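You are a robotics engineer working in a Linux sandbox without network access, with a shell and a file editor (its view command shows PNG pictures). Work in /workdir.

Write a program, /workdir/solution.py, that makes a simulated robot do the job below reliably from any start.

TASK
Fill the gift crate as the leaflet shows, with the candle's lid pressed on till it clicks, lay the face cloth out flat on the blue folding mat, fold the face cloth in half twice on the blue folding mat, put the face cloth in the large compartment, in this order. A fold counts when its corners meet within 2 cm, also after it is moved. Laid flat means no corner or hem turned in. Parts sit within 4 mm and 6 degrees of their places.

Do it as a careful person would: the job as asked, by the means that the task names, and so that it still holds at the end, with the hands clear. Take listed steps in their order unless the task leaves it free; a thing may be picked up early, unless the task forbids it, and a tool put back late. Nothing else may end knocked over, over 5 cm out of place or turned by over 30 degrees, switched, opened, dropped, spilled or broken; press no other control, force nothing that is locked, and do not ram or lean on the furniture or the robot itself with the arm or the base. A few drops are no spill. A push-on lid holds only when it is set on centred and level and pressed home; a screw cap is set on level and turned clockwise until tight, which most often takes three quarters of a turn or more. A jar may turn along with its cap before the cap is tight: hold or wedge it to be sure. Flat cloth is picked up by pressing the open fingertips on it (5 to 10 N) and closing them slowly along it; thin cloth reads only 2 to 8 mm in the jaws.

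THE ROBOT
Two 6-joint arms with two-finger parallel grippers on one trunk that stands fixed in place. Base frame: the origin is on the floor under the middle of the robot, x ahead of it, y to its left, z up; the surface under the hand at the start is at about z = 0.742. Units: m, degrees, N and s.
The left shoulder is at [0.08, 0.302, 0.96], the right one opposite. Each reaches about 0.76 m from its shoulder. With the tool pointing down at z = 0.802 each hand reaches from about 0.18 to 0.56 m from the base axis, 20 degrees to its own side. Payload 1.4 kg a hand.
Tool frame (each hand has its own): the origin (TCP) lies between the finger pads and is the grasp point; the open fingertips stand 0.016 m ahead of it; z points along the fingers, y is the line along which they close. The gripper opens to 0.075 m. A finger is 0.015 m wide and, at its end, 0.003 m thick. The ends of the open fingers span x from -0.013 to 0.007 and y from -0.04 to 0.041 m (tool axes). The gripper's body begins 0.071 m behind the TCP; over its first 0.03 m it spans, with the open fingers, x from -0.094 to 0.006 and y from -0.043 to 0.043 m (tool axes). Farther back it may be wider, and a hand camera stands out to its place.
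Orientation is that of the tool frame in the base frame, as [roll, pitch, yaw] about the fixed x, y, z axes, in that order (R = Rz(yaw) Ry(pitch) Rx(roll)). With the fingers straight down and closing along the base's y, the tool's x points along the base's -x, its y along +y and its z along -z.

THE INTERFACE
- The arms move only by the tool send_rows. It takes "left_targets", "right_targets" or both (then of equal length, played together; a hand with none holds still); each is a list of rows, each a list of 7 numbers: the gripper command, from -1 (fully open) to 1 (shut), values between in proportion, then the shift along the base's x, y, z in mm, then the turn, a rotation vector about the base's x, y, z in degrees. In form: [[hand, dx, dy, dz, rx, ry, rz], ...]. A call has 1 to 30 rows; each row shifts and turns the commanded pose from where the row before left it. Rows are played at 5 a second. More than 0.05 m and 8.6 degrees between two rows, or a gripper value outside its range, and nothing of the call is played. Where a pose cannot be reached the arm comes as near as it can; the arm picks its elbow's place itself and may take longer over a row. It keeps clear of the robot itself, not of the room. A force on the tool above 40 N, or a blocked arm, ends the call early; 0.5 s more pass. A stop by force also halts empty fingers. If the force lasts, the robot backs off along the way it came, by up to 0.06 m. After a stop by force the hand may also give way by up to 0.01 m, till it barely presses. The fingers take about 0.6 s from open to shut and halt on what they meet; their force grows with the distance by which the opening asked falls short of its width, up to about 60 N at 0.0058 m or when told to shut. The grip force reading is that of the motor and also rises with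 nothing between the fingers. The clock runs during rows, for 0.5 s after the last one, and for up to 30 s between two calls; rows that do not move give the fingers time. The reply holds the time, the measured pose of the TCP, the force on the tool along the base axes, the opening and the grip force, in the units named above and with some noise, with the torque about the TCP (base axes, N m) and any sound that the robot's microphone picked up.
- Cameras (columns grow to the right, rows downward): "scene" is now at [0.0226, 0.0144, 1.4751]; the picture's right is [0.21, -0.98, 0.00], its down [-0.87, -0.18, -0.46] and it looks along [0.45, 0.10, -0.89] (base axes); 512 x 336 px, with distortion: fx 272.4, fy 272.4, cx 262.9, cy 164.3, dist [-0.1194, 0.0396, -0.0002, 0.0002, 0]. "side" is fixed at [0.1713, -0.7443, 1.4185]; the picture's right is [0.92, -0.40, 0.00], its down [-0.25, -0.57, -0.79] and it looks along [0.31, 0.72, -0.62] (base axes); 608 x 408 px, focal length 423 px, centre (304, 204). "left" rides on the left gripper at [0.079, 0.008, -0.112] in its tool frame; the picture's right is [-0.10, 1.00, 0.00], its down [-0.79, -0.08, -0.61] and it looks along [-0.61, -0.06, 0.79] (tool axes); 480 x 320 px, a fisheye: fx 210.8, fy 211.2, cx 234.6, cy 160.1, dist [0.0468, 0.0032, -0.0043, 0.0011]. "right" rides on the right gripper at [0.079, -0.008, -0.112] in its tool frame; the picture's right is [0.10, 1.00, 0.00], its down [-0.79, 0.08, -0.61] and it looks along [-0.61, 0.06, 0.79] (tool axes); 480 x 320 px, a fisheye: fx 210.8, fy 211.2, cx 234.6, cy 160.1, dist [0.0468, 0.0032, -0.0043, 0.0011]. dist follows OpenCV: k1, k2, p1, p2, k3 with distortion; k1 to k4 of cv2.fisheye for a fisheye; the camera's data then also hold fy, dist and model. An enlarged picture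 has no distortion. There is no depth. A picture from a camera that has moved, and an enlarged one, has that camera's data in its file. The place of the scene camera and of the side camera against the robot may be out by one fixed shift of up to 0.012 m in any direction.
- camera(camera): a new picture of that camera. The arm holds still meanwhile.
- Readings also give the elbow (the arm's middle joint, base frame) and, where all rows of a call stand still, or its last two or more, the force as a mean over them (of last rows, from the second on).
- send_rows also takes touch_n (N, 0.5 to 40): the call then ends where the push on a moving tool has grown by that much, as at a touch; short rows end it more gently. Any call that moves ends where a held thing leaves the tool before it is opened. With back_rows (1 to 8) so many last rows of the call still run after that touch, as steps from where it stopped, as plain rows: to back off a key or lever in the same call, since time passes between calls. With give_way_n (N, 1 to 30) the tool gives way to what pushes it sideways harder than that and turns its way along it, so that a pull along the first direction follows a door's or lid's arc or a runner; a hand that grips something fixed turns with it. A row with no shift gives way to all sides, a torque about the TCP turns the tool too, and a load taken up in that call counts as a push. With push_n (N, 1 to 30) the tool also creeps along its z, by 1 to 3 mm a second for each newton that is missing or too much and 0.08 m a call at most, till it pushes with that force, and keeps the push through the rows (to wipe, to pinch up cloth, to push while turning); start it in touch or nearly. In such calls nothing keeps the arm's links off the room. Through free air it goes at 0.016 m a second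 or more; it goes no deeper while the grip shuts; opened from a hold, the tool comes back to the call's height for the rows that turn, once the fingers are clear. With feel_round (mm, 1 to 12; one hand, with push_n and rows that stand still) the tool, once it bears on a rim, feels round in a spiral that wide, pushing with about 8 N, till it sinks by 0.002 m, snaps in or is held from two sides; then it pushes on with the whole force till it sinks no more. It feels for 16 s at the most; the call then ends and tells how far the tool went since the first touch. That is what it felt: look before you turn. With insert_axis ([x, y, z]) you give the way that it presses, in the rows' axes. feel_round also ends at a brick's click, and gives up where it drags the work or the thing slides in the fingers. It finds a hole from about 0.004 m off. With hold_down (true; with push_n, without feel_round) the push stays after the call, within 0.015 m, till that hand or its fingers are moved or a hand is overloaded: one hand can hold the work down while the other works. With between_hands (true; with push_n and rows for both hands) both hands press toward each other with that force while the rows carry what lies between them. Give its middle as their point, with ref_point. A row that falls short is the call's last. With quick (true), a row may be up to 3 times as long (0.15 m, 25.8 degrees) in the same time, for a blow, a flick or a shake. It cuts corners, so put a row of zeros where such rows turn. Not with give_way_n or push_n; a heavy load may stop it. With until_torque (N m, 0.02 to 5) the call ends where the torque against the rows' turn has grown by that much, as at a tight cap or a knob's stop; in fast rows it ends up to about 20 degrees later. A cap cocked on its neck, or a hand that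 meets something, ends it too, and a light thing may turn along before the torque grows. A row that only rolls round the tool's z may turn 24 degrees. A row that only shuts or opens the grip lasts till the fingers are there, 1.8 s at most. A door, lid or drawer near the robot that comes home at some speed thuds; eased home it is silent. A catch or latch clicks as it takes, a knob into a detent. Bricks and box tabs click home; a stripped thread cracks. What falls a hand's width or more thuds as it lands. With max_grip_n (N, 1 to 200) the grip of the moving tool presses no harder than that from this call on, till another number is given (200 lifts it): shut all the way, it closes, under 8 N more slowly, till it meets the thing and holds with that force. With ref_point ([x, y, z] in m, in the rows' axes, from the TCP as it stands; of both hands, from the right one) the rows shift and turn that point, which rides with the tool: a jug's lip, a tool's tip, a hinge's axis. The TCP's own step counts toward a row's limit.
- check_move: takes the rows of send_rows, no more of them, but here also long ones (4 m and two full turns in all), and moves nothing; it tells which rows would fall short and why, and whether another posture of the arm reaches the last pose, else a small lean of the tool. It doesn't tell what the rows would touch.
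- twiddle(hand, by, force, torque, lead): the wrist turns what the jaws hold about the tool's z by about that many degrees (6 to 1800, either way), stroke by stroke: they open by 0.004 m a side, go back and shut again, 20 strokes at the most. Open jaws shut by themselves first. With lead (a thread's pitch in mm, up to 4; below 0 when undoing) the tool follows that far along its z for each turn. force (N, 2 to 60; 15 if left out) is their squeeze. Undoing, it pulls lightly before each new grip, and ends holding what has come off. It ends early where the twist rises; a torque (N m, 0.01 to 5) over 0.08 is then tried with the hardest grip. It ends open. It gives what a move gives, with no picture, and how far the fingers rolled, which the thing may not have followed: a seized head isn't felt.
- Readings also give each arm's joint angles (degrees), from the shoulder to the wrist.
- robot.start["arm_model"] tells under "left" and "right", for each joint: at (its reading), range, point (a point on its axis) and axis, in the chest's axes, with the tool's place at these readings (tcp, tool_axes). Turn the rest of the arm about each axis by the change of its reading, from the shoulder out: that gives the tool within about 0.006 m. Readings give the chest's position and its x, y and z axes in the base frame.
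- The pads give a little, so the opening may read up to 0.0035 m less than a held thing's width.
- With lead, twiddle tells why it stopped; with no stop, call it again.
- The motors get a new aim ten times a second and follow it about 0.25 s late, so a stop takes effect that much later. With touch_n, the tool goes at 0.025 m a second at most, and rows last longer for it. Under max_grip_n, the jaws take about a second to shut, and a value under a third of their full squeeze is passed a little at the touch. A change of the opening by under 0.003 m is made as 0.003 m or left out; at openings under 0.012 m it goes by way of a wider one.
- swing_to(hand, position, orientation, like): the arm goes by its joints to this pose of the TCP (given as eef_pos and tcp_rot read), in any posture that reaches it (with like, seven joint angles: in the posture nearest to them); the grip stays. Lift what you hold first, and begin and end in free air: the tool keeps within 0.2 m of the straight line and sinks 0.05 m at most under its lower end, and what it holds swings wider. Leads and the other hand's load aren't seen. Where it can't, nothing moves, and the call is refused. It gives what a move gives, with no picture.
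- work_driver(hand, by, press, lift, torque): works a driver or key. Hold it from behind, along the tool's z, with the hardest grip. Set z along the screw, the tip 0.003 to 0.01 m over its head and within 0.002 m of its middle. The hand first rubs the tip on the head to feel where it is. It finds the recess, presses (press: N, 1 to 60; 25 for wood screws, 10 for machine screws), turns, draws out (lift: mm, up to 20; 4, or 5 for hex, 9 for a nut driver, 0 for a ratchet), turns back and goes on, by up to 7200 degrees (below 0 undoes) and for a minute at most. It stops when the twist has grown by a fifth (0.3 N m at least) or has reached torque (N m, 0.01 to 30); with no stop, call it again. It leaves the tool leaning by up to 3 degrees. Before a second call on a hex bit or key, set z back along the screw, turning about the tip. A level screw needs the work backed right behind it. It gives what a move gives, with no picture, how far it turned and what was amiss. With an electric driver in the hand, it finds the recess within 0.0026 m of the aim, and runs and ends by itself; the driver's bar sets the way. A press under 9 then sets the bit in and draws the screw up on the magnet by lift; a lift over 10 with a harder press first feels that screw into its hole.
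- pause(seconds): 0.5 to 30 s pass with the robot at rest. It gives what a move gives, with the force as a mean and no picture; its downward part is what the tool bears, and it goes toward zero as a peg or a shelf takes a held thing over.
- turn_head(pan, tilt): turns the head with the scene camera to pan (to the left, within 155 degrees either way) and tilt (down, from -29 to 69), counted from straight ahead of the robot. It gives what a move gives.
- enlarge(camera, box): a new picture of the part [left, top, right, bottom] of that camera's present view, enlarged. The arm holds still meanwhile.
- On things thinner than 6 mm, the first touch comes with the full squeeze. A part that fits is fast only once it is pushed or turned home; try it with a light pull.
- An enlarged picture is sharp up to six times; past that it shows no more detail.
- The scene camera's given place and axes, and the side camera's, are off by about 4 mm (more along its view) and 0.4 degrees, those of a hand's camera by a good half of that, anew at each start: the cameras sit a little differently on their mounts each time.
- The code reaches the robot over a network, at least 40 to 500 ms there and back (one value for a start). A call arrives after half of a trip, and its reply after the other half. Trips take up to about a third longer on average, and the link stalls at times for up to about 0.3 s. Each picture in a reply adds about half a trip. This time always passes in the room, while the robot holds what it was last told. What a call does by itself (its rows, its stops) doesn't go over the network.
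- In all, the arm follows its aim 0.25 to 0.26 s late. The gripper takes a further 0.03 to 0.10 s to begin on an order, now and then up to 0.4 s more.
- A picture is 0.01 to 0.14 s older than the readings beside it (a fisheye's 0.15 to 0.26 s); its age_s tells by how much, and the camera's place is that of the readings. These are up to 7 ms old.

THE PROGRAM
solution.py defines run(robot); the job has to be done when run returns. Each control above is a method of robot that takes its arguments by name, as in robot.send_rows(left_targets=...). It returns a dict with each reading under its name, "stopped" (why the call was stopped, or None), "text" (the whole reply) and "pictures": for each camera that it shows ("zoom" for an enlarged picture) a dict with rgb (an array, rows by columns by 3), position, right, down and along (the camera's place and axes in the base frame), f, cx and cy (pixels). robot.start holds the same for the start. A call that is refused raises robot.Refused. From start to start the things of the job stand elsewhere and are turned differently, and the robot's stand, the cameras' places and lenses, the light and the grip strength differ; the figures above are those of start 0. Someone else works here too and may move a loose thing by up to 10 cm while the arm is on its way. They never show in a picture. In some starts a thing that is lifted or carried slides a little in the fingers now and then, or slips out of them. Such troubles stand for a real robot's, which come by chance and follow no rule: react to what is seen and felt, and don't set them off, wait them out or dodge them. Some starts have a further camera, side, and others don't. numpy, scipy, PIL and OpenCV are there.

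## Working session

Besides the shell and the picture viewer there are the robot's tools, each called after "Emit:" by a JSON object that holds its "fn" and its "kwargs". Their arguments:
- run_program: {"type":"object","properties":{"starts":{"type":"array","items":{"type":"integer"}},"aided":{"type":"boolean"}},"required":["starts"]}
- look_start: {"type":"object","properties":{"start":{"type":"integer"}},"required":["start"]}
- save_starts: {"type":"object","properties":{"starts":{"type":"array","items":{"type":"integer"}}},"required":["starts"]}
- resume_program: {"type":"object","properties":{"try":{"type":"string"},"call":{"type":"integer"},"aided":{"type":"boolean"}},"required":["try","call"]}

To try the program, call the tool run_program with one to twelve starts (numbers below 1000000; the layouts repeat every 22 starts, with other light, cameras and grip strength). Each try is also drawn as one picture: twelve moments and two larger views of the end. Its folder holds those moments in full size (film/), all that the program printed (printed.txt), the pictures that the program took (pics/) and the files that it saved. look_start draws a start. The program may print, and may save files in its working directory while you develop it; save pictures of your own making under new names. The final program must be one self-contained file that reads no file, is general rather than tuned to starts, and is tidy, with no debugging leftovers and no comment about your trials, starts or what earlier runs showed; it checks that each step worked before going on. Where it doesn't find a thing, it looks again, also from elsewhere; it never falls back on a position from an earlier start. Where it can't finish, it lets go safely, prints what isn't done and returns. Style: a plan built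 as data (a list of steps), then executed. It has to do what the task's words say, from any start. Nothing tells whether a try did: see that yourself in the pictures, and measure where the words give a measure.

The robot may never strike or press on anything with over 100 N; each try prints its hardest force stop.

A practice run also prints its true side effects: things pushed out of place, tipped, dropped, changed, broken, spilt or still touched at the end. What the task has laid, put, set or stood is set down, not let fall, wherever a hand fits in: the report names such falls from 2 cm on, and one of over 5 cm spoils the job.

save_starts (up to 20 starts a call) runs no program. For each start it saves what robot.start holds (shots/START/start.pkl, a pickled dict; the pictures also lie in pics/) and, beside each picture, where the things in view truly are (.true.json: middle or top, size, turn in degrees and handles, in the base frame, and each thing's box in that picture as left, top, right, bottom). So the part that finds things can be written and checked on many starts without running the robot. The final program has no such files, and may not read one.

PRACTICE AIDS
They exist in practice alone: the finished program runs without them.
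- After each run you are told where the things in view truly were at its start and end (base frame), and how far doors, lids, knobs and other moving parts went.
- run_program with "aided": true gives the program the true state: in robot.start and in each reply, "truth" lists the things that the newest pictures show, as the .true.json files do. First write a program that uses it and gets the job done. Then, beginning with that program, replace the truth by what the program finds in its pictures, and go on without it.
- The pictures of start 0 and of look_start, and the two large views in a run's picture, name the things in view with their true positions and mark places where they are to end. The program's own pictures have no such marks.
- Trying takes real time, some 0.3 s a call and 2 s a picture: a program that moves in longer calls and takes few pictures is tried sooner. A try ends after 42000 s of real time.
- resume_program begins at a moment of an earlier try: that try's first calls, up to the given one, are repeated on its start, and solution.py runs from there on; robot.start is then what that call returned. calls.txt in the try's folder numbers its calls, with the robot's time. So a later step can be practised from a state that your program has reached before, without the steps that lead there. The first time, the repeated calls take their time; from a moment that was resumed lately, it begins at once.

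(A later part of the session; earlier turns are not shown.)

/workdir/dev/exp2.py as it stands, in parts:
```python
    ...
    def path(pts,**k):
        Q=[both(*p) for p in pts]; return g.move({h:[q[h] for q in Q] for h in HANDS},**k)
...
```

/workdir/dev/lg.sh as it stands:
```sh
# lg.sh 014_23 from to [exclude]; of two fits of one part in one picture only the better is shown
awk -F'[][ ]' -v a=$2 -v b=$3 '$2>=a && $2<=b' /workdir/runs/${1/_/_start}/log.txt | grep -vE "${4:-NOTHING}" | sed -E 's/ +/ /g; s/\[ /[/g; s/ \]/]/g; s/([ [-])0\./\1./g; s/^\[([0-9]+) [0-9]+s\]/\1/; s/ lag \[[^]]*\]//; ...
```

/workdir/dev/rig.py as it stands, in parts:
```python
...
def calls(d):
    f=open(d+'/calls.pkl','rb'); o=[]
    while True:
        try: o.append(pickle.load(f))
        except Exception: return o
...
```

```bash
cd /workdir && sed -n 1,260p src/d_rig.py; python3 - <<'E'
import sys; sys.path.insert(0,'/workdir/dev')
from rig import *
C=calls('/workdir/runs/048_start617')
for j in range(376,381):
    c=C[j]; print(j,c[0],{k:(np.round(np.sum(v,0),1) if k.endswith('targets') else v) for k,v in c[1].items()}); print('   ',[l for l in c[2]['text'].split('\n') if 'right' in l and 'joint' not in l and 'elbow' not in l or 'push' in l])
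E
```

```text
# ---------------------------------------------------------------- the robot

FULL_OPENING = 0.075

# how far friction keeps each motor behind its command, and how far the play in its gears keeps the link behind that
FRICTION_LAG = np.radians([0.07, 0.3, 0.22, 0.62, 0.45, 0.55])
GEAR_PLAY = np.radians([0.14, 0.11, 0.06, 0.05, 0.10, 0.09])

# the joints' stiffness in newton metres per radian
STIFFNESS = np.array([430, 430, 430, 20, 20, 20])


def read_pose(reply, hand):
    roll, pitch, yaw = reply[hand + "_tcp_rot"]
    return Pose(reply[hand + "_eef_pos"], about(UP, yaw) @ about(EY, pitch) @ about(EX, roll))


class Arm:
    """One arm: its readings, its standing command, its load, and the map from readings to true poses.

    The map has zero errors of the joints, sag of the pitch joints under the hand's weight,
    a shift of the arm's base, and the seat of the hand camera.
    """

    PRIOR = np.r_[np.radians([0.7, 0.7, 0.7, 4, 1.5, 4]), 0.01, 0.01, 0.04,
                  [0.015] * 3, [0.004] * 3, np.radians([0.3] * 3)]
    USUAL = np.r_[np.zeros(8), 0.055, np.zeros(9)]

    def __init__(self, hand, start):
        self.hand = hand
        self.chain = Chain(start["arm_model"][hand], np.array(start["chest position"]))
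        self.update(start)
        self.sense = np.zeros(6, int)
        self.friction = FRICTION_LAG.copy()
        self.restart(self.reading, adrift=False)
        self.width = FULL_OPENING
        self.load = self.held = None
        self.lens = View(start["pictures"][hand])
        self.nominal_mount = self.reading.inv() @ self.lens.reported
        self.errors = self.USUAL.copy()
        self.sightings = []

    def update(self, reply):
        self.reading = read_pose(reply, self.hand)
        self.opening = reply[self.hand + "_opening"]
        self.force = np.array(reply.get(self.hand + "_mean force", reply[self.hand + "_wrist_force"]))

    def restart(self, command, adrift):
        """Takes the robot's standing command to be this pose; adrift, that is only roughly so."""
        self.command, self.adrift = command, adrift
        self.wanted = self.chain.inverse(command)[0] - self.sense * GEAR_PLAY

    def _bend(self, q, errors):
        pose, points, axes = self.chain.frames(q)
        levers = np.cross(axes[1:4], pose((-0.04, 0, -0.13)) - points[1:4]) @ -UP
        return errors[:6] + np.r_[0, errors[6:9] * (levers - (0.35, 0.25, 0.07)), 0, 0]

    def _true(self, q, errors):
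        return self.chain.forward(q + self._bend(q, errors)).shifted(errors[9:12])

    def pose_at(self, q):
        """The true pose of the tool at these joint angles."""
        return self._true(q, self.errors)

    def joints_for(self, pose):
        """Joint angles that bring the tool truly to the pose, or near it, and the margin left in degrees."""
        q, margin = self.chain.inverse(pose.shifted(-self.errors[9:12]), self.errors[:6])
        return self.chain.clip(q + self.errors[:6] - self._bend(q, self.errors)), margin

    def margin(self, poses):
        return self.chain.inverse(poses.shifted(-self.errors[9:12]), self.errors[:6])[1]

    def swing(self, a, b):
        """The most that a joint turns between two true poses, in degrees."""
        return np.degrees(np.abs(self.joints_for(a)[0] - self.joints_for(b)[0]).max())

    @property
    def joints(self):
        return self.chain.inverse(self.reading)[0] - self.sense * GEAR_PLAY

    @property
    def lag(self):
        return self.chain.inverse(self.command)[0] - self.chain.inverse(self.reading)[0]

    @property
    def pose(self):
        return self.pose_at(self.joints)

    @property
    def aim(self):
        return self.pose_at(self.wanted)

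    @property
    def camera(self):
        return self.pose @ self.nominal_mount.nudged(self.errors[12:])

    def way_to_press(self):
        """The way to move the command for a nearly upright push of the soft joints, and the share of that push along the way."""
        pose, points, axes = self.chain.frames(self.joints)
        levers = np.cross(axes, pose.p - points)
        give = levers.T / STIFFNESS @ levers
        way = unit(give @ -UP * (0.9, 0.9, 1))
        force = np.linalg.solve(give, way)
        return way, force @ way / -force[2]

    def learn(self, camera):
        """Refits the map with the camera's true pose at the present readings."""
        self.sightings.append((self.joints, camera))
        noise = np.repeat([0.0004, np.radians(0.09)], 3)

        def misfit(errors):
            back = self.nominal_mount.nudged(errors[12:]).inv()
            return np.concatenate([self._true(q, errors).twist_to(seen @ back) / noise for q, seen in self.sightings])

        self.errors = solve(misfit, self.PRIOR, self.errors, spread=6.0, rounds=3, usual=self.USUAL)

    def commands_for(self, poses):
        """Commands that take the tool through the true poses: each joint's leads it by its friction and play."""
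        commands, reached = [], self.joints
        for pose in poses:
            self.wanted = self.joints_for(pose)[0]
            step = self.wanted - reached
            moving = (step * self.sense > 0) | (np.abs(step) > 0.2 * (FRICTION_LAG + GEAR_PLAY))
            self.sense = np.where(moving, np.sign(step), self.sense).astype(int)
            reached = np.where(moving, self.wanted, reached)
            commands.append(self.chain.forward(self.chain.clip(self.wanted + self.sense * (self.friction + GEAR_PLAY))))
        return commands


class Rig:
    """Moves the arms to true poses and takes pictures with known camera poses."""

    def __init__(self, robot):
        self.robot = robot
        self.arms = {hand: Arm(hand, robot.start) for hand in HANDS}
        self.head = View(robot.start["pictures"]["scene"])
        self.head_seat = Pose()
        self.reply = robot.start
        self.snapped = False
        self.gains = dict.fromkeys(("scene",) + HANDS, 1.0)

    def call(self, control, **arguments):
        try:
            reply = getattr(self.robot, control)(**arguments)
        except self.robot.Refused as refusal:
            raise Failed(f"the robot refused {control}: {refusal}") from None
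        if "left_eef_pos" in reply:
            self.reply = reply
            self.snapped |= "snap" in reply["text"] or "click" in reply["text"]
            for arm in self.arms.values():
                arm.update(reply)
        return reply

    def turn_head(self, pan, tilt):
        self.call("turn_head", pan=float(pan), tilt=float(tilt))
        self.head = self.look("scene")
        return self.head

    def balance(self, camera, view, table_points):
        gains = view.white_balance(table_points)
        view.tint(gains)
        self.gains[camera] = self.gains[camera] * gains

    def place_camera(self, camera, view):
        view.pose = view.reported @ self.head_seat if camera == "scene" else self.arms[camera].camera
        return view

    def look(self, camera, at=None, margin=0.0):
        """A picture of the camera's whole view, or an enlarged one of the points `at` with a margin."""
        arm = self.arms.get(camera)
        if at is None:
            picture = self.call("camera", camera=camera)["pictures"][camera]
        else:
            lens, at = self.place_camera(camera, arm.lens if arm else self.head), np.atleast_2d(at)
            pixels, pad = lens.project(at), (margin * lens.focal[0] / norm(at - lens.pose.p))[:, None]
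            low = np.clip((pixels - pad).min(0), 0, lens.size - 30)
            high = np.clip((pixels + pad).max(0), low + 30, lens.size)
            picture = self.call("enlarge", camera=camera, box=[int(x) for x in (*low, *high)])["pictures"]["zoom"]
        view = View(picture, self.gains[camera])
        if arm:
            arm.reading = view.reported @ arm.nominal_mount.inv()
        return self.place_camera(camera, view)

    def play(self, commands, rest=0, widths=None, **options):
        """Sends each hand through a list of motor poses, its jaws going evenly to `widths`, then rests some rows.

        Returns why it stopped early, if it did.
        """
        rows = {}
        for hand, poses in commands.items():
            arm = self.arms[hand]
            ramp = np.linspace(arm.width, (widths or {}).get(hand, arm.width), len(poses) + 1)[1:]
            arm.width = (widths or {}).get(hand, arm.width)
            grips = np.clip(1 - 2 * np.r_[ramp, [arm.width] * rest] / FULL_OPENING, -1, 1)
            steps = [np.r_[(b.p - a.p) * 1000, np.degrees(rotvec(b.R @ a.R.T))]
                     for a, b in zip([arm.command] + poses, poses)] + [np.zeros(6)] * rest
            rows[hand + "_targets"] = np.c_[grips, steps]
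        pieces = 1 + np.max([(norm(r[:, 1:4]) / 49, norm(r[:, 4:]) / 8.5) for r in rows.values()], (0, 1)).astype(int)
        rows = {key: np.repeat(np.c_[r[:, 0], r[:, 1:] / pieces[:, None]], pieces, 0).tolist() for key, r in rows.items()}
        for first in range(0, pieces.sum(), 30):
            reply = self.call("send_rows", **{key: r[first:first + 30] for key, r in rows.items()}, **options)
            stopped = reply["stopped"] or ("out of reach" if "out of reach" in reply["text"] else None)
            if stopped or "push_n" in options:
                for hand in commands:
                    self.arms[hand].restart(self.arms[hand].reading, adrift=True)
                return stopped
        for hand, poses in commands.items():
            if poses:
                self.arms[hand].command = poses[-1]
        return None

    def move(self, paths, speed=0.23, ease=0, rows=1, **options):
        """Moves the hands together through their lists of true poses; returns why it stopped early, if it did.

        The end is drawn out over `ease` more rows, since joints that stop at speed swing past their aim and stick.
        """
        paths = {hand: [self.arms[hand].aim] + (path if isinstance(path, list) else [path])
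                 for hand, path in paths.items()}
        poses = {hand: path[:1] for hand, path in paths.items()}
        for leg in range(1, max(len(path) for path in paths.values())):
            ends = {hand: (path[min(leg - 1, len(path) - 1)], path[min(leg, len(path) - 1)])
                    for hand, path in paths.items()}
            count = int(np.ceil(max(max(norm(b.p - a.p) / (0.2 * speed), a.angle_to(b) / min(8, 50 * speed),
                                        self.arms[hand].swing(a, b) / (80 * speed), rows) for hand, (a, b) in ends.items())))
            for hand, (a, b) in ends.items():
                poses[hand] += [a.toward(b, i / count) for i in range(1, count + 1)]
        for way in poses.values() if ease else ():
            end = way[-1]
            for i in range(max(1, len(way) - 3), len(way)):
                way[i] = way[i - 1].toward(way[i], 0.7)
            way += [end.toward(way[-1], (i / ease) ** 2.5) for i in reversed(range(ease))]
        return self.play({hand: self.arms[hand].commands_for(way[1:]) for hand, way in poses.items()}, **options)

    def come_to_rest(self, arm):
        """In free air, waits for the joints to catch up. Where they stop tells of their friction and of the command's drift."""
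        if (np.abs(arm.lag) > FRICTION_LAG + 0.025).any():
            self.call("pause", seconds=0.7)
        surplus = np.clip(arm.lag - arm.sense * arm.friction, -0.02, 0.02)
        arm.friction += 0.12 * arm.sense * np.clip(surplus, -0.003, 0.003)
        q = arm.chain.inverse(arm.command)[0]
        arm.command = arm.chain.forward(q - 0.3 * surplus) @ arm.chain.forward(q).inv() @ arm.command

    def guide(self, arm, path, speed=0.1, **options):
        """Moves one hand, which must not be stopped on its way."""
        stopped = self.move({arm.hand: path}, speed, **options)
        if stopped:
            raise Failed(f"the {arm.hand} hand was stopped: {stopped}")

    def take_bearings(self, arm):
        """In free air, fixes a standing command that a stop or a push has left unknown."""
        if arm.adrift:
            hand, before = arm.hand, self.reply
            self.call("swing_to", hand=hand, position=before[hand + "_eef_pos"], orientation=before[hand + "_tcp_rot"],
                      like=before[hand + "_joint angles"])
            arm.restart(read_pose(before, hand), adrift=False)

    def grip(self, widths, rows=1, **options):
        return self.play({hand: [] for hand in widths}, rows, widths, **options)
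376 send_rows {'right_targets': array([  6. ,  -1.6,  -0.8, -38.6,   0.4,   1.1,  -0. ])}
    ['right_eef_pos: [0.5819, -0.4478, 0.824]', 'right_tcp_rot: [165.4, -0.9, 75.2]', 'right_wrist_force: [1.5, -0.9, 6.3]', 'right_wrist_torque: [-0.03, 0.05, 0.0]', 'right_opening: 0.0003', 'right_grasp_force: 0.1']
377 send_rows {'right_targets': array([20.,  0.,  0.,  0.,  0.,  0.,  0.]), 'push_n': np.float64(20.066843295029113), 'insert_axis': [-0.6534346241552544, -0.012225477106458285, -0.7568842238511881]}
    ['right_eef_pos: [0.5742, -0.4468, 0.8098]', 'right_tcp_rot: [158.3, -5.0, 75.5]', 'right_wrist_force: [-7.1, 1.5, 27.6]', 'right_mean force: [-3.81, -0.52, 21.38]', 'right_wrist_torque: [-0.19, 0.03, -0.02]', 'right_opening: 0.0', 'right_grasp_force: 0.0']
378 send_rows {'right_targets': array([ 4. ,  0.1,  0.4, 70.6,  0.4, -0.3, -0.3])}
    ['right_eef_pos: [0.5492, -0.4504, 0.8458]', 'right_tcp_rot: [164.3, -1.5, 73.8]', 'right_wrist_force: [0.1, 0.2, -0.7]', 'right_wrist_torque: [0.01, -0.01, -0.01]', 'right_opening: 0.0003', 'right_grasp_force: 0.1']
379 swing_to {'hand': 'right', 'position': [0.5492, -0.4504, 0.8458], 'orientation': [164.3, -1.5, 73.8], 'like': [-23.0, 45.4, 0.0, 74.3, 44.9, 86.7, 83.8]}
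    ['right_eef_pos: [0.5468, -0.4498, 0.8451]', 'right_tcp_rot: [165.0, -1.6, 73.7]', 'right_wrist_force: [2.4, -0.6, 0.0]', 'right_wrist_torque: [0.0, 0.04, -0.02]', 'right_opening: 0.0003', 'right_grasp_force: 0.1']
380 send_rows {'right_targets': array([  16. , -286.9,  -51.1,  105.7,  -19.3,    7.6,  105.1])}
    ['right_eef_pos: [0.2636, -0.503, 0.9508]', 'right_tcp_rot: [179.6, 10.2, 179.1]', 'right_wrist_force: [1.4, -1.6, -0.7]', 'right_wrist_torque: [-0.04, 0.02, -0.04]', 'right_opening: 0.0003', 'right_grasp_force: 0.0']
```

```bash
cd /workdir && for d in runs/04[3568]_start*; do grep -B2 "HOME lid" $d/log.txt | sed 's/^\[[0-9]* [0-9]*s\] *//' | sed "s/track lid//; s/'centre.*'tilt'/tilt/; s/, 'foot.*//; s/HOME lid \[[^]]*\]//" | tr '\n' ' ' | sed "s/^/${d#runs/} /; s/  */ /g" | cut -c1-230; echo; done | grep q
```

```text
043_start529 q 0.75 moved [-1.9 2.1 0.3] 1.2° err [-2.6 3. 3.6] lean 1.3/0 q 0.74 moved [-3.8 5.5 -1.4] 1.0° err [-3.5 3.8 4.8] lean 1.1/0 {tilt: 0 
043_start530 q 0.74 moved [-1. 1.8 1.6] 2.2° err [-1.7 1. 1.6] lean 2.2/0 q 0.72 moved [-3.2 0.1 0.7] 2.1° err [-2.5 1.4 2.6] lean 2.0/0 {tilt: 0 
043_start531 q 0.88 moved [-1.6 2.7 1.8] 3.0° err [-2.6 1.3 2.7] lean 2.6/0 q 0.87 moved [-1.5 3.2 1.3] 3.0° err [-3.1 1.6 3.4] lean 2.4/0 {tilt: 0 
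043_start532 q 0.83 moved [-1.4 2.5 2.3] 2.4° err [-1.5 0.8 2.1] lean 2.2/0 q 0.82 moved [-1.5 3. 1.6] 2.1° err [-2.4 1.2 3.3] lean 1.9/0 {tilt: 0 
043_start533 q 0.77 moved [-0.4 1.6 1.9] 2.2° err [-0.7 2.1 1.3] lean 2.2/0 q 0.77 moved [-0.8 4.6 0.1] 0.8° err [-2. 3.4 3.4] lean 1.9/0 {tilt: 0 
043_start534 q 0.77 moved [-5.9 3.2 0.3] 2.4° err [-0.7 0.7 0.9] lean 2.3/0 q 0.76 moved [-1.3 2.9 1.3] 2.2° err [-1.4 1.1 1.8] lean 2.0/0 {tilt: 0 
043_start535 q 0.77 moved [-1. 1.9 1.7] 2.1° err [-1.3 1.4 1.9] lean 1.9/0 q 0.76 moved [-2.4 2.9 1.1] 2.2° err [-1.3 1.4 2. ] lean 1.8/0 {tilt: 0 
043_start536 q 0.75 moved [-1.6 2.8 1.1] 2.0° err [-1.8 1.7 2.6] lean 2.1/0 q 0.74 moved [-2.7 3.4 -0.1] 1.9° err [-3.1 2.5 4.4] lean 1.7/0 {tilt: 0 
043_start537 q 0.74 moved [-1.6 2.8 0.9] 1.7° err [-2.8 1.8 3.3] lean 1.7/0 q 0.73 moved [-4.2 4.1 -0.4] 1.6° err [-3.2 2.1 3.9] lean 1.5/0 {tilt: 0 
043_start538 q 0.73 moved [-1.7 2.3 1.1] 1.8° err [-2.5 2.1 2.7] lean 2.1/0 q 0.76 moved [0.2 2. 0.2] 1.0° err [ 1.1 -0.4 -1. ] lean 1.1/0 {tilt: 0 
043_start539 q 0.80 moved [-0.8 1.5 2.5] 2.5° err [-1.2 1.4 2.2] lean 2.5/0 q 0.82 moved [-0.1 3.3 1.8] 2.0° err [-1.9 1.8 3.3] lean 2.4/0 {tilt: 0 
043_start540 q 0.74 moved [-1.7 -0.8 1.3] 2.6° err [-0.9 1.3 1.5] lean 2.1/0 q 0.75 moved [-3.4 4.1 -0.3] 2.9° err [-2. 2.2 3. ] lean 1.7/0 {tilt: 0 
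045_start572 q 0.81 moved [-1.5 1.2 2.3] 2.4° err [-1.9 2.1 2.6] lean 2.3/0 q 0.83 moved [-2. 1.8 1.5] 2.2° err [-2.6 2.6 3.8] lean 1.9/0 {tilt: 0 
045_start574 q 0.72 moved [-1.7 2.7 1. ] 2.2° err [-1.5 1. 2.1] lean 2.1/0 q 0.71 moved [-3.9 2.8 0.1] 2.2° err [-2.6 1.6 3.7] lean 1.6/0 {tilt: 0 
045_start576 q 0.83 moved [-0.7 1.8 1.9] 2.4° err [-2. 1.4 1.9] lean 2.4/0 q 0.82 moved [-1.1 2.6 1.1] 2.0° err [-2.7 1.8 2.8] lean 2.3/0 {tilt: 0 
045_start577 q 0.82 moved [-0. 1.7 1.6] 2.0° err [-1.3 1.7 1.5] lean 2.1/0 q 0.81 moved [-0.1 5.4 -0.1] 1.1° err [-2.4 2.8 3.3] lean 1.8/0 {tilt: 0 
045_start580 q 0.78 moved [-1.4 2.9 1.7] 2.1° err [-1.8 1.6 2.4] lean 2.1/0 q 0.79 moved [-2.1 2.7 0.8] 2.0° err [-2.9 2.2 3.8] lean 1.7/0 {tilt: 0 
045_start583 q 0.81 moved [-1.4 1.4 2.5] 2.8° err [-2.2 1.1 2.6] lean 2.3/0 q 0.82 moved [-1.4 3.8 1.5] 2.5° err [-3.1 1.7 4. ] lean 2.1/0 {tilt: 0 
045_start589 q 0.78 moved [-1. 1.9 2.3] 2.3° err [-1.5 1.2 2.1] lean 2.7/0 q 0.78 moved [-2.4 3.5 0.9] 1.8° err [-2.5 1.7 3.6] lean 2.3/0 {tilt: 0 
045_start591 q 0.78 moved [-1.2 1.8 1.9] 2.2° err [-1.6 1.8 2.1] lean 2.2/0 q 0.78 moved [-2.8 3.2 0.4] 2.1° err [-3.2 3. 4.1] lean 1.8/0 {tilt: 0 
045_start592 q 0.77 moved [-0.5 0.6 2.1] 2.3° err [-1.4 2.1 2.2] lean 2.5/0 q 0.77 moved [-0.8 4. 1.4] 2.2° err [-1.8 2.3 2.7] lean 2.2/0 {tilt: 0 
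046_start595 q 0.70 moved [-2.4 1.9 0.4] 1.5° err [-2.4 2.5 3.2] lean 1.6/0 q 0.70 moved [-3.9 2.5 -0.3] 0.6° err [-1.9 2.2 2.6] lean 1.9/0 {tilt: 0 
046_start596 q 0.77 moved [-2.7 0.4 2. ] 2.2° err [-1.8 1.2 2.2] lean 2.2/0 q 0.77 moved [-6.5 0.6 0.7] 2.1° err [-2.7 1.7 3.2] lean 1.9/0 {tilt: 0 
046_start601 q 0.72 moved [-2.4 1. 2. ] 1.7° err [-2.4 2.2 2.3] lean 1.8/0 q 0.70 moved [-3.5 3.9 1.4] 2.3° err [-2. 1.8 1.7] lean 2.1/0 {tilt: 0 
046_start603 q 0.75 moved [-2.4 2.3 0.6] 1.5° err [-2.5 2.5 2.8] lean 1.4/0 q 0.20 moved [ 2.8 -0.6 1. ] 0.7° err [ 4.1 -1.5 6.8] lean 0.8/0 {tilt: 0 
046_start604 q 0.71 moved [-1.8 1. 1.6] 2.2° err [-1.7 1.6 1.8] lean 2.1/0 q 0.71 moved [-4.4 2.5 0.8] 2.4° err [-1.9 1.8 2.1] lean 1.9/0 {tilt: 0 
046_start609 q 0.82 moved [-3. 3.5 0.8] 2.2° err [-2.7 1.8 2.7] lean 2.0/0 q 0.81 moved [-3.6 3.5 -0.4] 1.8° err [-3.8 2.5 4.3] lean 1.6/0 {tilt: 0 
046_start610 q 0.76 moved [-1.9 1.5 1.6] 1.8° err [-1.1 1.6 1.8] lean 1.8/0 q 0.75 moved [-3.8 3. 0.6] 1.8° err [-1.3 1.7 2. ] lean 1.8/0 {tilt: 0 
046_start613 q 0.75 moved [-1.9 2. 1.6] 2.2° err [-2.3 1.6 2. ] lean 2.2/0 q 0.74 moved [-4.2 3.2 0.7] 2.4° err [-2.5 1.7 2.3] lean 2.1/0 {tilt: 0 
046_start614 q 0.76 moved [-3.4 1.1 1.2] 2.2° err [-3.3 1.5 3.4] lean 2.1/0 q 0.77 moved [-3.4 3. 0.5] 2.1° err [-4. 1.9 4.5] lean 1.9/0 {tilt: 0 
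046_start615 q 0.73 moved [-1.5 1.9 1.1] 2.4° err [-1.2 1.9 1.8] lean 2.0/0 q 0.72 moved [-5.1 3.3 -0.3] 2.3° err [-1.9 2.5 2.7] lean 1.8/0 {tilt: 0 
048_start617 q 0.63 moved [-3.9 -3.4 0.5] 4.4° err [ 2.4 -0.6 -1.2] lean 4.5/10 q 0.64 moved [-5.9 -0.5 -1.5] 4.6° err [ 2.5 -0.8 -1.2] lean 4.3/10 {tilt: 10 
048_start618 q 0.78 moved [-2.7 2.2 1.8] 2.3° err [-1.3 1.8 2.1] lean 2.2/0 q 0.76 moved [-2.9 1.7 1.5] 2.3° err [-2. 2.2 3. ] lean 2.0/0 {tilt: 0 
048_start619 q 0.85 moved [-1.4 1.8 1.9] 2.4° err [-1.2 1.7 1.9] lean 2.4/0 q 0.86 moved [-2.4 2.6 1. ] 2.3° err [-1.9 2. 2.8] lean 2.1/0 {tilt: 0 
048_start622 q 0.79 moved [-1.4 1.1 2.1] 2.2° err [-1.9 1.6 2. ] lean 2.2/0 q 0.80 moved [-0.6 2. 2.4] 2.6° err [-1.7 1.5 1.7] lean 2.3/0 {tilt: 0 
048_start623 q 0.73 moved [-1.9 0.7 1.8] 1.9° err [-1.4 2.2 2.2] lean 1.8/0 q 0.73 moved [-3.4 1.8 0.9] 1.7° err [-1.7 2.4 2.5] lean 1.8/0 {tilt: 0 
048_start625 q 0.72 moved [-1.5 2.2 1.6] 2.2° err [-1.8 1.3 2.1] lean 2.1/0 q 0.75 moved [-3.8 4.6 0.7] 2.4° err [-2. 1.5 2.4] lean 2.0/0 {tilt: 0 
048_start626 q 0.71 moved [-1.6 1.5 1. ] 2.0° err [-1.5 1.5 1.9] lean 2.0/0 q 0.72 moved [-1.8 1.9 1.1] 2.4° err [-1. 1.1 1.3] lean 2.0/0 {tilt: 0 
048_start630 q 0.79 moved [-1.1 1.7 1.5] 2.3° err [-1.8 1.9 1.4] lean 2.5/0 q 0.79 moved [-2. 4.7 0. ] 1.1° err [-2.4 2.4 2.4] lean 2.5/0 {tilt: 0 
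048_start632 q 0.72 moved [-1.7 0.9 1.7] 1.9° err [-1.4 1.1 1.3] lean 2.0/0 q 0.72 moved [-1.2 2.2 1.2] 0.6° err [-1.5 1.3 1.5] lean 2.2/0 {tilt: 0 
048_start635 q 0.75 moved [-2. 1.6 1.5] 2.0° err [-2.5 2.2 2.2] lean 2.1/0 q 0.75 moved [-5.8 3.4 -0.2] 2.2° err [-2.7 2.4 2.5] lean 2.1/0 {tilt: 0 
048_start637 q 0.75 moved [-2. 0.5 1.8] 1.8° err [-2.1 1.3 1.9] lean 2.1/0 q 0.75 moved [-3.8 4.2 0.4] 0.9° err [-1.3 0.7 1. ] lean 2.4/0 {tilt: 0 
```

```bash
cd /workdir && grep -E "PRINT|DRAG|SLIDE|PICK|DROP" runs/048_start629/log.txt | cut -c1-170 | tail -50
```

```text
[283 465s] PRINT lip balm: the lip balm is no longer where it was
[292 474s]  DRAG lip balm [0.721 0.155 0.75 ] [ 0.95  0.31 -0.03]
[292 474s]  SLIDE lip balm left [-9.2  6.5 38.7] [ 0.75 -0.17 -0.64] [-35.3  48.5   0. ] to [0.654 0.193 0.751] 108
[295 486s] PRINT lip balm: the lip balm is no longer where it was
[304 495s]  DRAG lip balm [0.721 0.155 0.75 ] [ 0.95  0.31 -0.03]
[304 495s]  SLIDE lip balm left [-9.2  6.5 38.7] [ 0.75 -0.17 -0.64] [-35.3  48.5   0. ] to [0.654 0.193 0.752] 108
[307 506s] PRINT lip balm: the lip balm is no longer where it was
[316 516s]  DRAG lip balm [0.721 0.155 0.751] [ 0.95  0.31 -0.03]
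[316 516s]  SLIDE lip balm left [-9.2  6.5 38.7] [ 0.75 -0.17 -0.64] [-35.3  48.5   0. ] to [0.654 0.193 0.752] 108
[319 527s] PRINT lip balm: the lip balm is no longer where it was
[364 577s]  DRAG lip balm [0.721 0.155 0.751] [ 0.95  0.31 -0.03]
[364 577s]  SLIDE lip balm left [-9.2  6.5 38.7] [ 0.75 -0.17 -0.64] [-35.3  48.5   0. ] to [0.653 0.193 0.752] 108
[367 589s] PRINT lip balm: the lip balm is no longer where it was
[376 598s]  DRAG lip balm [0.721 0.155 0.751] [ 0.95  0.31 -0.03]
[376 598s]  SLIDE lip balm left [-9.2  6.5 38.7] [ 0.75 -0.17 -0.64] [-35.3  48.5   0. ] to [0.653 0.193 0.752] 108
[379 610s] PRINT lip balm: the lip balm is no longer where it was
[388 619s]  DRAG lip balm [0.721 0.155 0.751] [ 0.95  0.31 -0.03]
[388 619s]  SLIDE lip balm left [-9.2  6.5 38.7] [ 0.75 -0.17 -0.64] [-35.3  48.5   0. ] to [0.653 0.193 0.752] 108
[391 630s] PRINT lip balm: the lip balm is no longer where it was
[400 640s]  DRAG lip balm [0.721 0.155 0.751] [ 0.95  0.31 -0.03]
[400 640s]  SLIDE lip balm left [-9.2  6.5 38.7] [ 0.75 -0.17 -0.64] [-35.3  48.5   0. ] to [0.653 0.193 0.752] 108
[403 651s] PRINT lip balm: the lip balm is no longer where it was
[412 660s]  DRAG lip balm [0.721 0.155 0.751] [ 0.95  0.31 -0.03]
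[412 660s]  SLIDE lip balm left [-9.2  6.5 38.7] [ 0.75 -0.17 -0.64] [-35.3  48.5   0. ] to [0.653 0.193 0.752] 108
[415 671s] PRINT lip balm: the lip balm is no longer where it was
[424 681s]  DRAG lip balm [0.721 0.155 0.751] [ 0.95  0.31 -0.03]
[424 681s]  SLIDE lip balm left [-9.2  6.5 38.7] [ 0.75 -0.17 -0.64] [-35.3  48.5   0. ] to [0.653 0.193 0.752] 108
[427 692s] PRINT lip balm: the lip balm is no longer where it was
[436 701s]  DRAG lip balm [0.72  0.155 0.751] [ 0.95  0.31 -0.03]
[436 701s]  SLIDE lip balm left [-9.2  6.5 38.7] [ 0.75 -0.17 -0.64] [-35.3  48.5   0. ] to [0.653 0.193 0.752] 108
[439 712s] PRINT lip balm: the lip balm is no longer where it was
[448 722s]  DRAG lip balm [0.72  0.155 0.751] [ 0.95  0.31 -0.03]
[448 722s]  SLIDE lip balm left [-9.2  6.5 38.7] [ 0.75 -0.17 -0.64] [-35.3  48.5   0. ] to [0.653 0.193 0.752] 108
[451 733s] PRINT lip balm: the lip balm is no longer where it was
[451 733s] PRINT Could not stand the lip balm in its hole: the lip balm is no longer where it was
[455 742s]  DRAG lip balm [0.72  0.155 0.751] [ 0.95  0.31 -0.03]
[455 742s]  SLIDE lip balm left [-9.2  6.5 38.7] [ 0.75 -0.17 -0.64] [-35.3  48.5   0. ] to [0.653 0.193 0.752] 108
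[458 751s] PRINT lip balm: the lip balm is no longer where it was
[467 760s]  DRAG lip balm [0.72  0.155 0.751] [ 0.95  0.31 -0.03]
[467 760s]  SLIDE lip balm left [-9.2  6.5 38.7] [ 0.75 -0.17 -0.64] [-35.3  48.5   0. ] to [0.653 0.193 0.752] 108
[470 771s] PRINT lip balm: the lip balm is no longer where it was
[479 780s]  DRAG lip balm [0.72  0.155 0.751] [ 0.95  0.31 -0.03]
[479 780s]  SLIDE lip balm left [-9.2  6.5 38.7] [ 0.75 -0.17 -0.64] [-35.3  48.5   0. ] to [0.653 0.193 0.752] 108
[482 792s] PRINT lip balm: the lip balm is no longer where it was
[491 801s]  DRAG lip balm [0.72  0.155 0.751] [ 0.95  0.31 -0.03]
[491 801s]  SLIDE lip balm left [-9.2  6.5 38.7] [ 0.75 -0.17 -0.64] [-35.3  48.5   0. ] to [0.653 0.193 0.753] 108
[494 812s] PRINT lip balm: the lip balm is no longer where it was
[503 822s]  DRAG lip balm [0.72  0.155 0.751] [ 0.95  0.31 -0.03]
[503 822s]  SLIDE lip balm left [-9.2  6.5 38.7] [ 0.75 -0.17 -0.64] [-35.3  48.5   0. ] to [0.653 0.193 0.753] 108
[506 833s] PRINT lip balm: the lip balm is no longer where it was
```

```bash
cd /workdir && bash dev/lg.sh 048_629 160 200 "spot" | cut -c1-170 | grep -v "lip balm q .[0-3]" | head -70; bash dev/lg.sh 048_629 292 296 | cut -c1-170; python3 dev/show.py 3 1 048_629:294,295,303
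```

```text
160 lip balm q .54 [3.1 1.4 -2.7] 2.1° err [-22.8 -8.5 25.2] lean 2.1/90
160 lip balm q .54 [2.5 1.1 -2] 1.8° err [-23.4 -8.8 26] lean 178.2/90
160 lip balm q .56 [1.1 .6 -1.4] .7° err [-21.8 -7.9 23.9] lean 2.7/90
160 lip balm q .54 [.9 .3 -1.1] .4° err [-21.9 -8.3 24.1] lean 177.9/90
160 lip balm q .57 [.2 .1 -.2] .1° err [-22.9 -8.3 25.2] lean 2.8/90
160 lip balm q .53 [.2 .2 -.3] .3° err [-22.7 -8.5 25] lean 177.8/90
160 lip balm q .55 [.1  -.2] .0° err [-22.7 -8.3 25] lean 2.8/90
160 lip balm q .58 [.1 .1 -.1] .2° err [-22.7 -8.2 25.1] lean 177.0/90
161 lip balm q .86 [.7  -.2] 1.2° err [-1.4 -.9 2.5] lean 91.2/90
161 lip balm q .79 [.2 -.2 .7] 1.6° err [-1.9 -1.1 3.4] lean 88.4/90
161 lip balm q .85 [-.8 -.3 1] .0° err [-.6 -.7 1.6] lean 91.2/90
161 lip balm q .78 [-1 -.4 1.2] .2° err [-.7 -.7 2.1] lean 88.2/90
161 lip balm q .86 [-.1 -.1 .2] .1° err [.1 -.4 .8] lean 91.2/90
161 lip balm q .78 [-.2 -.1 .2] .1° err [.1 -.4 1.2] lean 88.2/90
161 lip balm q .86 [-.1 - .1] .0° err [ -.4 .9] lean 91.2/90
161 lip balm q .79 [ .1 .3] .5° err [.2 -.4 1.1] lean 88.3/90
162 lip balm q .86 [.5  -.2] 1.2° err [-1.5 -1 2.7] lean 91.2/90
162 lip balm q .79 [- -.2 .7] 1.6° err [-2 -1.2 3.5] lean 88.4/90
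162 lip balm q .85 [-.8 -.3 1] .1° err [-.6 -.7 1.6] lean 91.2/90
162 lip balm q .78 [-1 -.4 1.2] .2° err [-.7 -.7 2.1] lean 88.1/90
162 lip balm q .85 [-.2 -.1 .2] .1° err [.1 -.4 .8] lean 91.2/90
162 lip balm q .78 [-.2 -.1 .2] .1° err [.1 -.4 1.2] lean 88.2/90
162 lip balm q .85 [-.1 - .1] .0° err [ -.5 .9] lean 91.2/90
162 lip balm q .79 [.1 .1 .3] .6° err [.2 -.4 1.1] lean 88.3/90
162 DRAG lip balm [.672 .233 .75] [.93 .38 -.02]
163 travel l [.669 .235 .791] m 6.0 o .0301
164 lip balm q .86 [-.4 1.8 -.4] .4° err [-.4 1.4 .5] lean 91.2/90
165 l z .7596 off [-.7 - -.9] [- -.1 .1] F [1 - 1] o .0301
166 grip {'left': (0.0, .0167, 33.7)}
167 l z .7626 off [-.6 .6 -2] [-.1 .3 .1] F [5 - -2] o .017
168 grip {'left': (0.03, .0301, .1)}
169 l z .8126 off [1.8 -1.3 1.3] [-.2 -.7 ] F [1 1 -2] o .0301
169 FIND lip balm
171 lip balm q .85 [1 -2.4 .3] 3.3° err [.4 -.2 .8] lean 91.2/90
171 DRAG lip balm [.633 .163 .75] [.95 .31 -.02]
172 travel l [.61 .158 .791] m 25.5 o .0512
174 PRINT lip balm: the lip balm is no longer where it was
174 FREE_HANDS
176 FIND crate
178 crate q .85 [.1 -.1 -.1] .0° err [.6 -.1 -1.1] yaw .1 lean .0/0
181 FIND lip balm
190 lip balm q .56 [4.3 1.4 -3.9] 2.1° err [-22.7 -5.9 24] lean 2.1/90
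190 lip balm q .59 [3.8 1.2 -3.3] 2.0° err [-23.2 -6.1 24.6] lean 178.0/90
190 lip balm q .56 [1.2 .4 -1.4] .3° err [-22.6 -5.8 23.8] lean 177.7/90
190 lip balm q .57 [1.5 .5 -1.7] .3° err [-22.4 -5.7 23.6] lean 2.4/90
190 lip balm q .56 [.3  -.3] .2° err [-23.7 -6.1 25.1] lean 2.3/90
190 lip balm q .56 [.2  -.2] .2° err [-23.7 -6.2 25.1] lean 177.8/90
190 lip balm q .56 [.2  -.2] .0° err [-23.5 -6.1 24.9] lean 2.3/90
190 lip balm q .56 [.1 - -.1] .1° err [-23.6 -6.1 24.9] lean 177.8/90
191 lip balm q .57 [4.4 1.5 -3.9] 2.3° err [-22.7 -5.8 24] lean 2.3/90
191 lip balm q .57 [3.8 1.3 -3.3] 2.0° err [-23.3 -6.1 24.6] lean 178.0/90
191 lip balm q .56 [1.1 .4 -1.3] .4° err [-22.8 -5.8 24] lean 177.6/90
191 lip balm q .57 [1.3 .6 -1.5] .7° err [-22.6 -5.6 23.8] lean 3.0/90
191 lip balm q .59 [.2 .1 -.2] .2° err [-23.9 -5.9 25.2] lean 3.2/90
191 lip balm q .55 [.2 - -.2] .3° err [-23.7 -6.2 25.1] lean 177.8/90
191 lip balm q .58 [.1  -.1] .1° err [-23.8 -5.9 25] lean 3.1/90
191 lip balm q .59 [.1  -.1] .1° err [-23.8 -5.9 25.1] lean 176.8/90
192 lip balm q .89 [-.1 -.2 .5] 1.2° err [-2 -.1 3.3] lean 91.2/90
192 lip balm q .80 [-.4 -.3 1.2] 1.7° err [-2.3 -.2 4] lean 88.3/90
192 lip balm q .88 [-1.2 -.3 1.3] .0° err [-.7 .3 1.9] lean 91.2/90
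192 lip balm q .80 [-1.3 -.3 1.5] .2° err [-.7 .3 2.4] lean 88.2/90
192 lip balm q .88 [-.2 -.1 .2] .1° err [.4 .5 .8] lean 91.1/90
192 lip balm q .80 [-.2 - .2] .0° err [.4 .6 1.2] lean 88.2/90
192 lip balm q .88 [-.1 - .1] .0° err [.2 .5 1] lean 91.1/90
192 lip balm q .80 [  .3] .6° err [.4 .6 1.2] lean 88.3/90
193 lip balm q .88 [-.1 -.2 .4] 1.2° err [-1.8 -.1 3.2] lean 91.1/90
193 lip balm q .80 [-.5 -.4 1.2] 1.7° err [-2.3 -.2 4] lean 88.4/90
193 lip balm q .87 [-1.1 -.3 1.3] .0° err [-.6 .3 1.9] lean 91.2/90
193 lip balm q .80 [-1.1 -.3 1.4] .2° err [-.6 .3 2.2] lean 88.2/90
193 lip balm q .87 [-.2 -.1 .2] .1° err [.4 .5 .8] lean 91.1/90
292 lip balm q .85 [-.1 .2 .1] .1° err [-.2 .6 1.3] lean 91.9/90
292 DRAG lip balm [.721 .155 .75] [.95 .31 -.03]
292 SLIDE lip balm left [-9.2 6.5 38.7] [.75 -.17 -.64] [-35.3 48.5 ] to [.654 .193 .751] 108
293 travel l [.719 .153 .797] m 8.3 o .0
294 lip balm q .00 [  ] .0° err [-.2 .6 1.3] lean 91.9/90
295 lip balm q .17 [-2.4 -2.2 -6.9] .2° err [-29.6 -7.6 23.5] lean 91.9/90
295 lip balm q .16 [-1.3 -1 -3.4] .1° err [-21.7 -4.9 19.6] lean 91.9/90
295 lip balm q .00 [  ] .0° err [-13.7 -2.4 15.8] lean 91.9/90
295 lip balm q .00 [  ] .0° err [-7 -.9 8.6] lean 91.9/90
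295 lip balm q .00 [  ] .0° err [-.2 .6 1.3] lean 91.9/90
295 lip balm q .00 [  ] .0° err [6.5 2.1 -6] lean 91.9/90
295 lip balm q .00 [  ] .0° err [13.2 3.5 -13.2] lean 91.9/90
295 lip balm q .00 [  ] .0° err [19.9 5 -20.5] lean 91.9/90
295 lip balm q .00 [  ] .0° err [26.6 6.5 -27.7] lean 91.9/90
295 lip balm q .00 [  ] .0° err [33.3 8 -35] lean 91.9/90
295 PRINT lip balm: the lip balm is no longer where it was
295 FREE_HANDS
3
```

View /workdir/view/a.png

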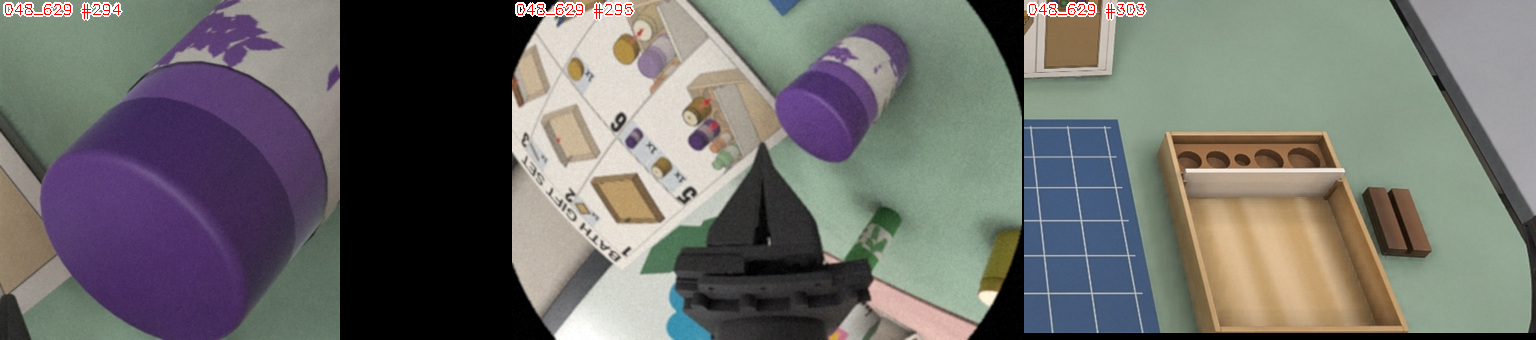

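```bash
cd /workdir && sed -n 110,240p src/c_parts.py
```

```text
        return np.any([solid.blocks(points, ends) for solid in self.solids], 0)

    def edges(self, pose, eye, others=(), shift=0.0):
        """Points on the edges that the eye sees, and their directions. The other things are taken to be off by the shift."""
        spacing = norm(self.half) / 30
        ease = 0.0003 * self.round
        outline = np.concatenate([solid.rim(end, spacing, ease) for solid in self.drawn for end in (-1, 1)]
                                 + [solid.sides(pose.local(eye), spacing) for solid in self.drawn])
        if self.round:
            points = pose(outline[:, :3])
            outline = outline[~self.blocks(pose, points, 2 * points - eye)]
        edges = np.concatenate([outline] + [solid.rim(1, spacing) for solid in self.rims])
        points = pose(edges[:, :3])
        hidden = self.blocks(pose, points, eye)
        for other in others:
            hidden |= other.blocks(other.pose.shifted(shift), points, eye)
        return points[~hidden], edges[~hidden, 3:] @ pose.R.T


HOLDER_FLOOR = 0.005
CRATE_FLOOR = 0.006
COMPARTMENT = np.array([-0.034, 0, 0])

# for each item: its hole's place along the insert, and the hole's radius, in millimetres
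HOLES = {"shower gel": (-74.2, 14.8), "lotion": (-38.6, 14.8), "lip balm": (-8.0, 9.8),
         "bath salts": (25.6, 17.8), "candle": (69.2, 19.8)}


def make_parts():
    bottle = [cylinder(14, (0, 60)), cylinder(9.3, (68, 82))]
    shoulder = [cylinder(13.9, (50, 64)), cylinder(11.5, (60, 69))]
    candle = [cylinder(19, (0, 36))]
    walls = [solid for s in (-1, 1) for solid in (
        box((s * 131, s * 137), 102, (0, 46)), box(137, (s * 96, s * 102), (0, 46)),
        box((58.5, 62.5), (s * 91, s * 97), (0, 46)), box((69.5, 73.5), (s * 91, s * 97), (0, 46)))]
    return {part.name: part for part in (
        Part("crate", "wood", walls + [box(137, 102, (0, 6))], [box(137, 102, (0, 46))], [box(131, 96, (6, 46))]),
        Part("divider", "white", [box(95, 3, (0, 52))]),
        Part("insert", "cork", [box(94.5, 26, (0, 26))],
             rims=[cylinder(radius, (12, 26), x) for x, radius in HOLES.values()],
             holes=[cylinder(radius, (12, 60), x) for x, radius in HOLES.values()]),
        Part("shower gel", "blue", bottle + shoulder, bottle, rings(14, 21.5, 45.7)),
        Part("lotion", "green", bottle + shoulder, bottle, rings(14, 21.5, 45.7)),
        Part("lip balm", "orange", [cylinder(9, (0, 68))], rims=rings(9, 19.3, 41.5, 49.5)),
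        Part("bath salts", "purple", [cylinder(17, (0, 62))], rims=rings(17, 20.1, 42, 49.8)),
        Part("candle", "gold", candle + [cylinder(17.6, (30, 44))], candle, [cylinder(16.4, (40, 44))]),
        Part("lid", "gold", [cylinder(19.6, (0, 12.7))]))}


# ---------------------------------------------------------------- finding parts in pictures

@dataclass
class Sighting:
    """A fitted pose, the share of the part's visible edge points that bear it out, and how many there are."""
    pose: Pose
    quality: float
    points: int

    @property
    def evidence(self):
        return (self.quality - 0.45) * min(self.points, 260)


def best_of(sightings):
    return max(filter(None, sightings), key=lambda sighting: sighting.evidence, default=None)


def doubt(across, height, lean, yaw):
    """Covariance of a shift in millimetres and a turn in degrees about a part's middle, in the room's axes."""
    return np.diag(np.r_[np.array([across, across, height]) / 1000, np.radians([lean, lean, yaw])] ** 2 + 1e-12)


def displaced(part, pose, twist):
    middle, turn = pose(part.middle), rotation(twist[3:])
    return Pose(turn @ (pose.p - middle) + middle + twist[:3], turn @ pose.R)


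def edge_profiles(view, part, guess, twist, others, spread):
    """Searches across each visible edge of the part.

    Gives how a twist moves the edges, in pixels, and for every offset searched the way to the nearest edge seen.
    """
    pose = displaced(part, guess, twist)
    points, along = part.edges(pose, view.pose.p, others, twist[:3] * bool(part.seated_in))
    pixels = view.project(points)
    keep = view.contains(pixels, 4) & ~view.lookup(view.fingers, pixels)
    points, along, pixels = points[keep], along[keep], pixels[keep]
    if len(points) < 20:
        return None, None
    tangent = unit(view.project(points + 1e-4 * along) - pixels)
    normal = tangent[:, ::-1] * (1, -1)
    per_shift = np.stack([dot(view.project(points + 1e-5 * e) - pixels, normal) / 1e-5 for e in np.eye(3)], 1)
    slope = np.c_[per_shift, np.cross(points - pose(part.middle), per_shift)]
    reach = int(min(3 * norm(slope @ spread).max(), 90)) + 5
    offsets = np.arange(-reach - 1, reach + 2)
    grid = (pixels[:, None] + offsets[:, None] * normal[:, None]).astype(np.float32)
    right, down = (cv2.remap(image, grid[..., 0], grid[..., 1], cv2.INTER_LINEAR) for image in view.gradients)
    strength, sideways = (norm(right * d[:, :1, None] + down * d[:, 1:, None]) for d in (normal, tangent))
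    before, here, after = strength[:, :-2], strength[:, 1:-1], strength[:, 2:]
    peak = ((here > before) & (here >= after) & (here > view.grain) & (here > 2 * sideways[:, 1:-1])
            & (here > 0.45 * ndimage.maximum_filter1d(here, 9)))
    places = offsets[1:-1] + (after - before) / (2 * np.maximum(2 * here - before - after, 1e-9))
    below = np.maximum.accumulate(np.where(peak, places, -1e3), 1) - offsets[1:-1]
    above = np.minimum.accumulate(np.where(peak, places, 1e3)[:, ::-1], 1)[:, ::-1] - offsets[1:-1]
    return slope, np.where(np.abs(below) < np.abs(above), below, above)


def best_twist(slope, gaps, spread):
    """Random search, coarse to fine, for the twist that brings most edges onto edges in the picture."""
    random = np.random.default_rng(0)
    rows = thin_out(np.arange(len(gaps)), 140)
    moves, reach, misses = (slope @ spread)[rows], gaps.shape[1] // 2, np.abs(gaps)
    best = np.zeros((1, 6))
    for size in (1.2, 0.5, 0.25, 0.12, 0.06):
        tries = np.r_[best, best[random.integers(len(best), size=900)] + size * random.normal(size=(900, 6))]
        at = np.clip(np.rint(tries @ moves.T).astype(int) + reach, 0, 2 * reach)
        tolerance = max(1.5, size * reach / 7)
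        cost = np.minimum(misses[rows, at] / tolerance, 1).mean(1) + 0.004 * dot(tries, tries)
        best = tries[np.argsort(cost)[:15]]
    return spread @ best[0]


def track(view, part, guess, uncertainty, others=()):
    """Fits the part's edges to the picture, starting from a guess with that covariance."""
    spread, twist = np.linalg.cholesky(uncertainty), np.zeros(6)
    others = [other for other in others if other is not part and other.pose is not None]
    for share, tolerance in ((1, 0), (0.3, 0), (0, 3.0), (0, 2.0), (0, 1.5), (0, 1.5)):
        slope, gaps = edge_profiles(view, part, guess, twist, others, spread * share)
        if slope is None:
            return Sighting(guess, 0.0, len(part.hull))
        if share:
```

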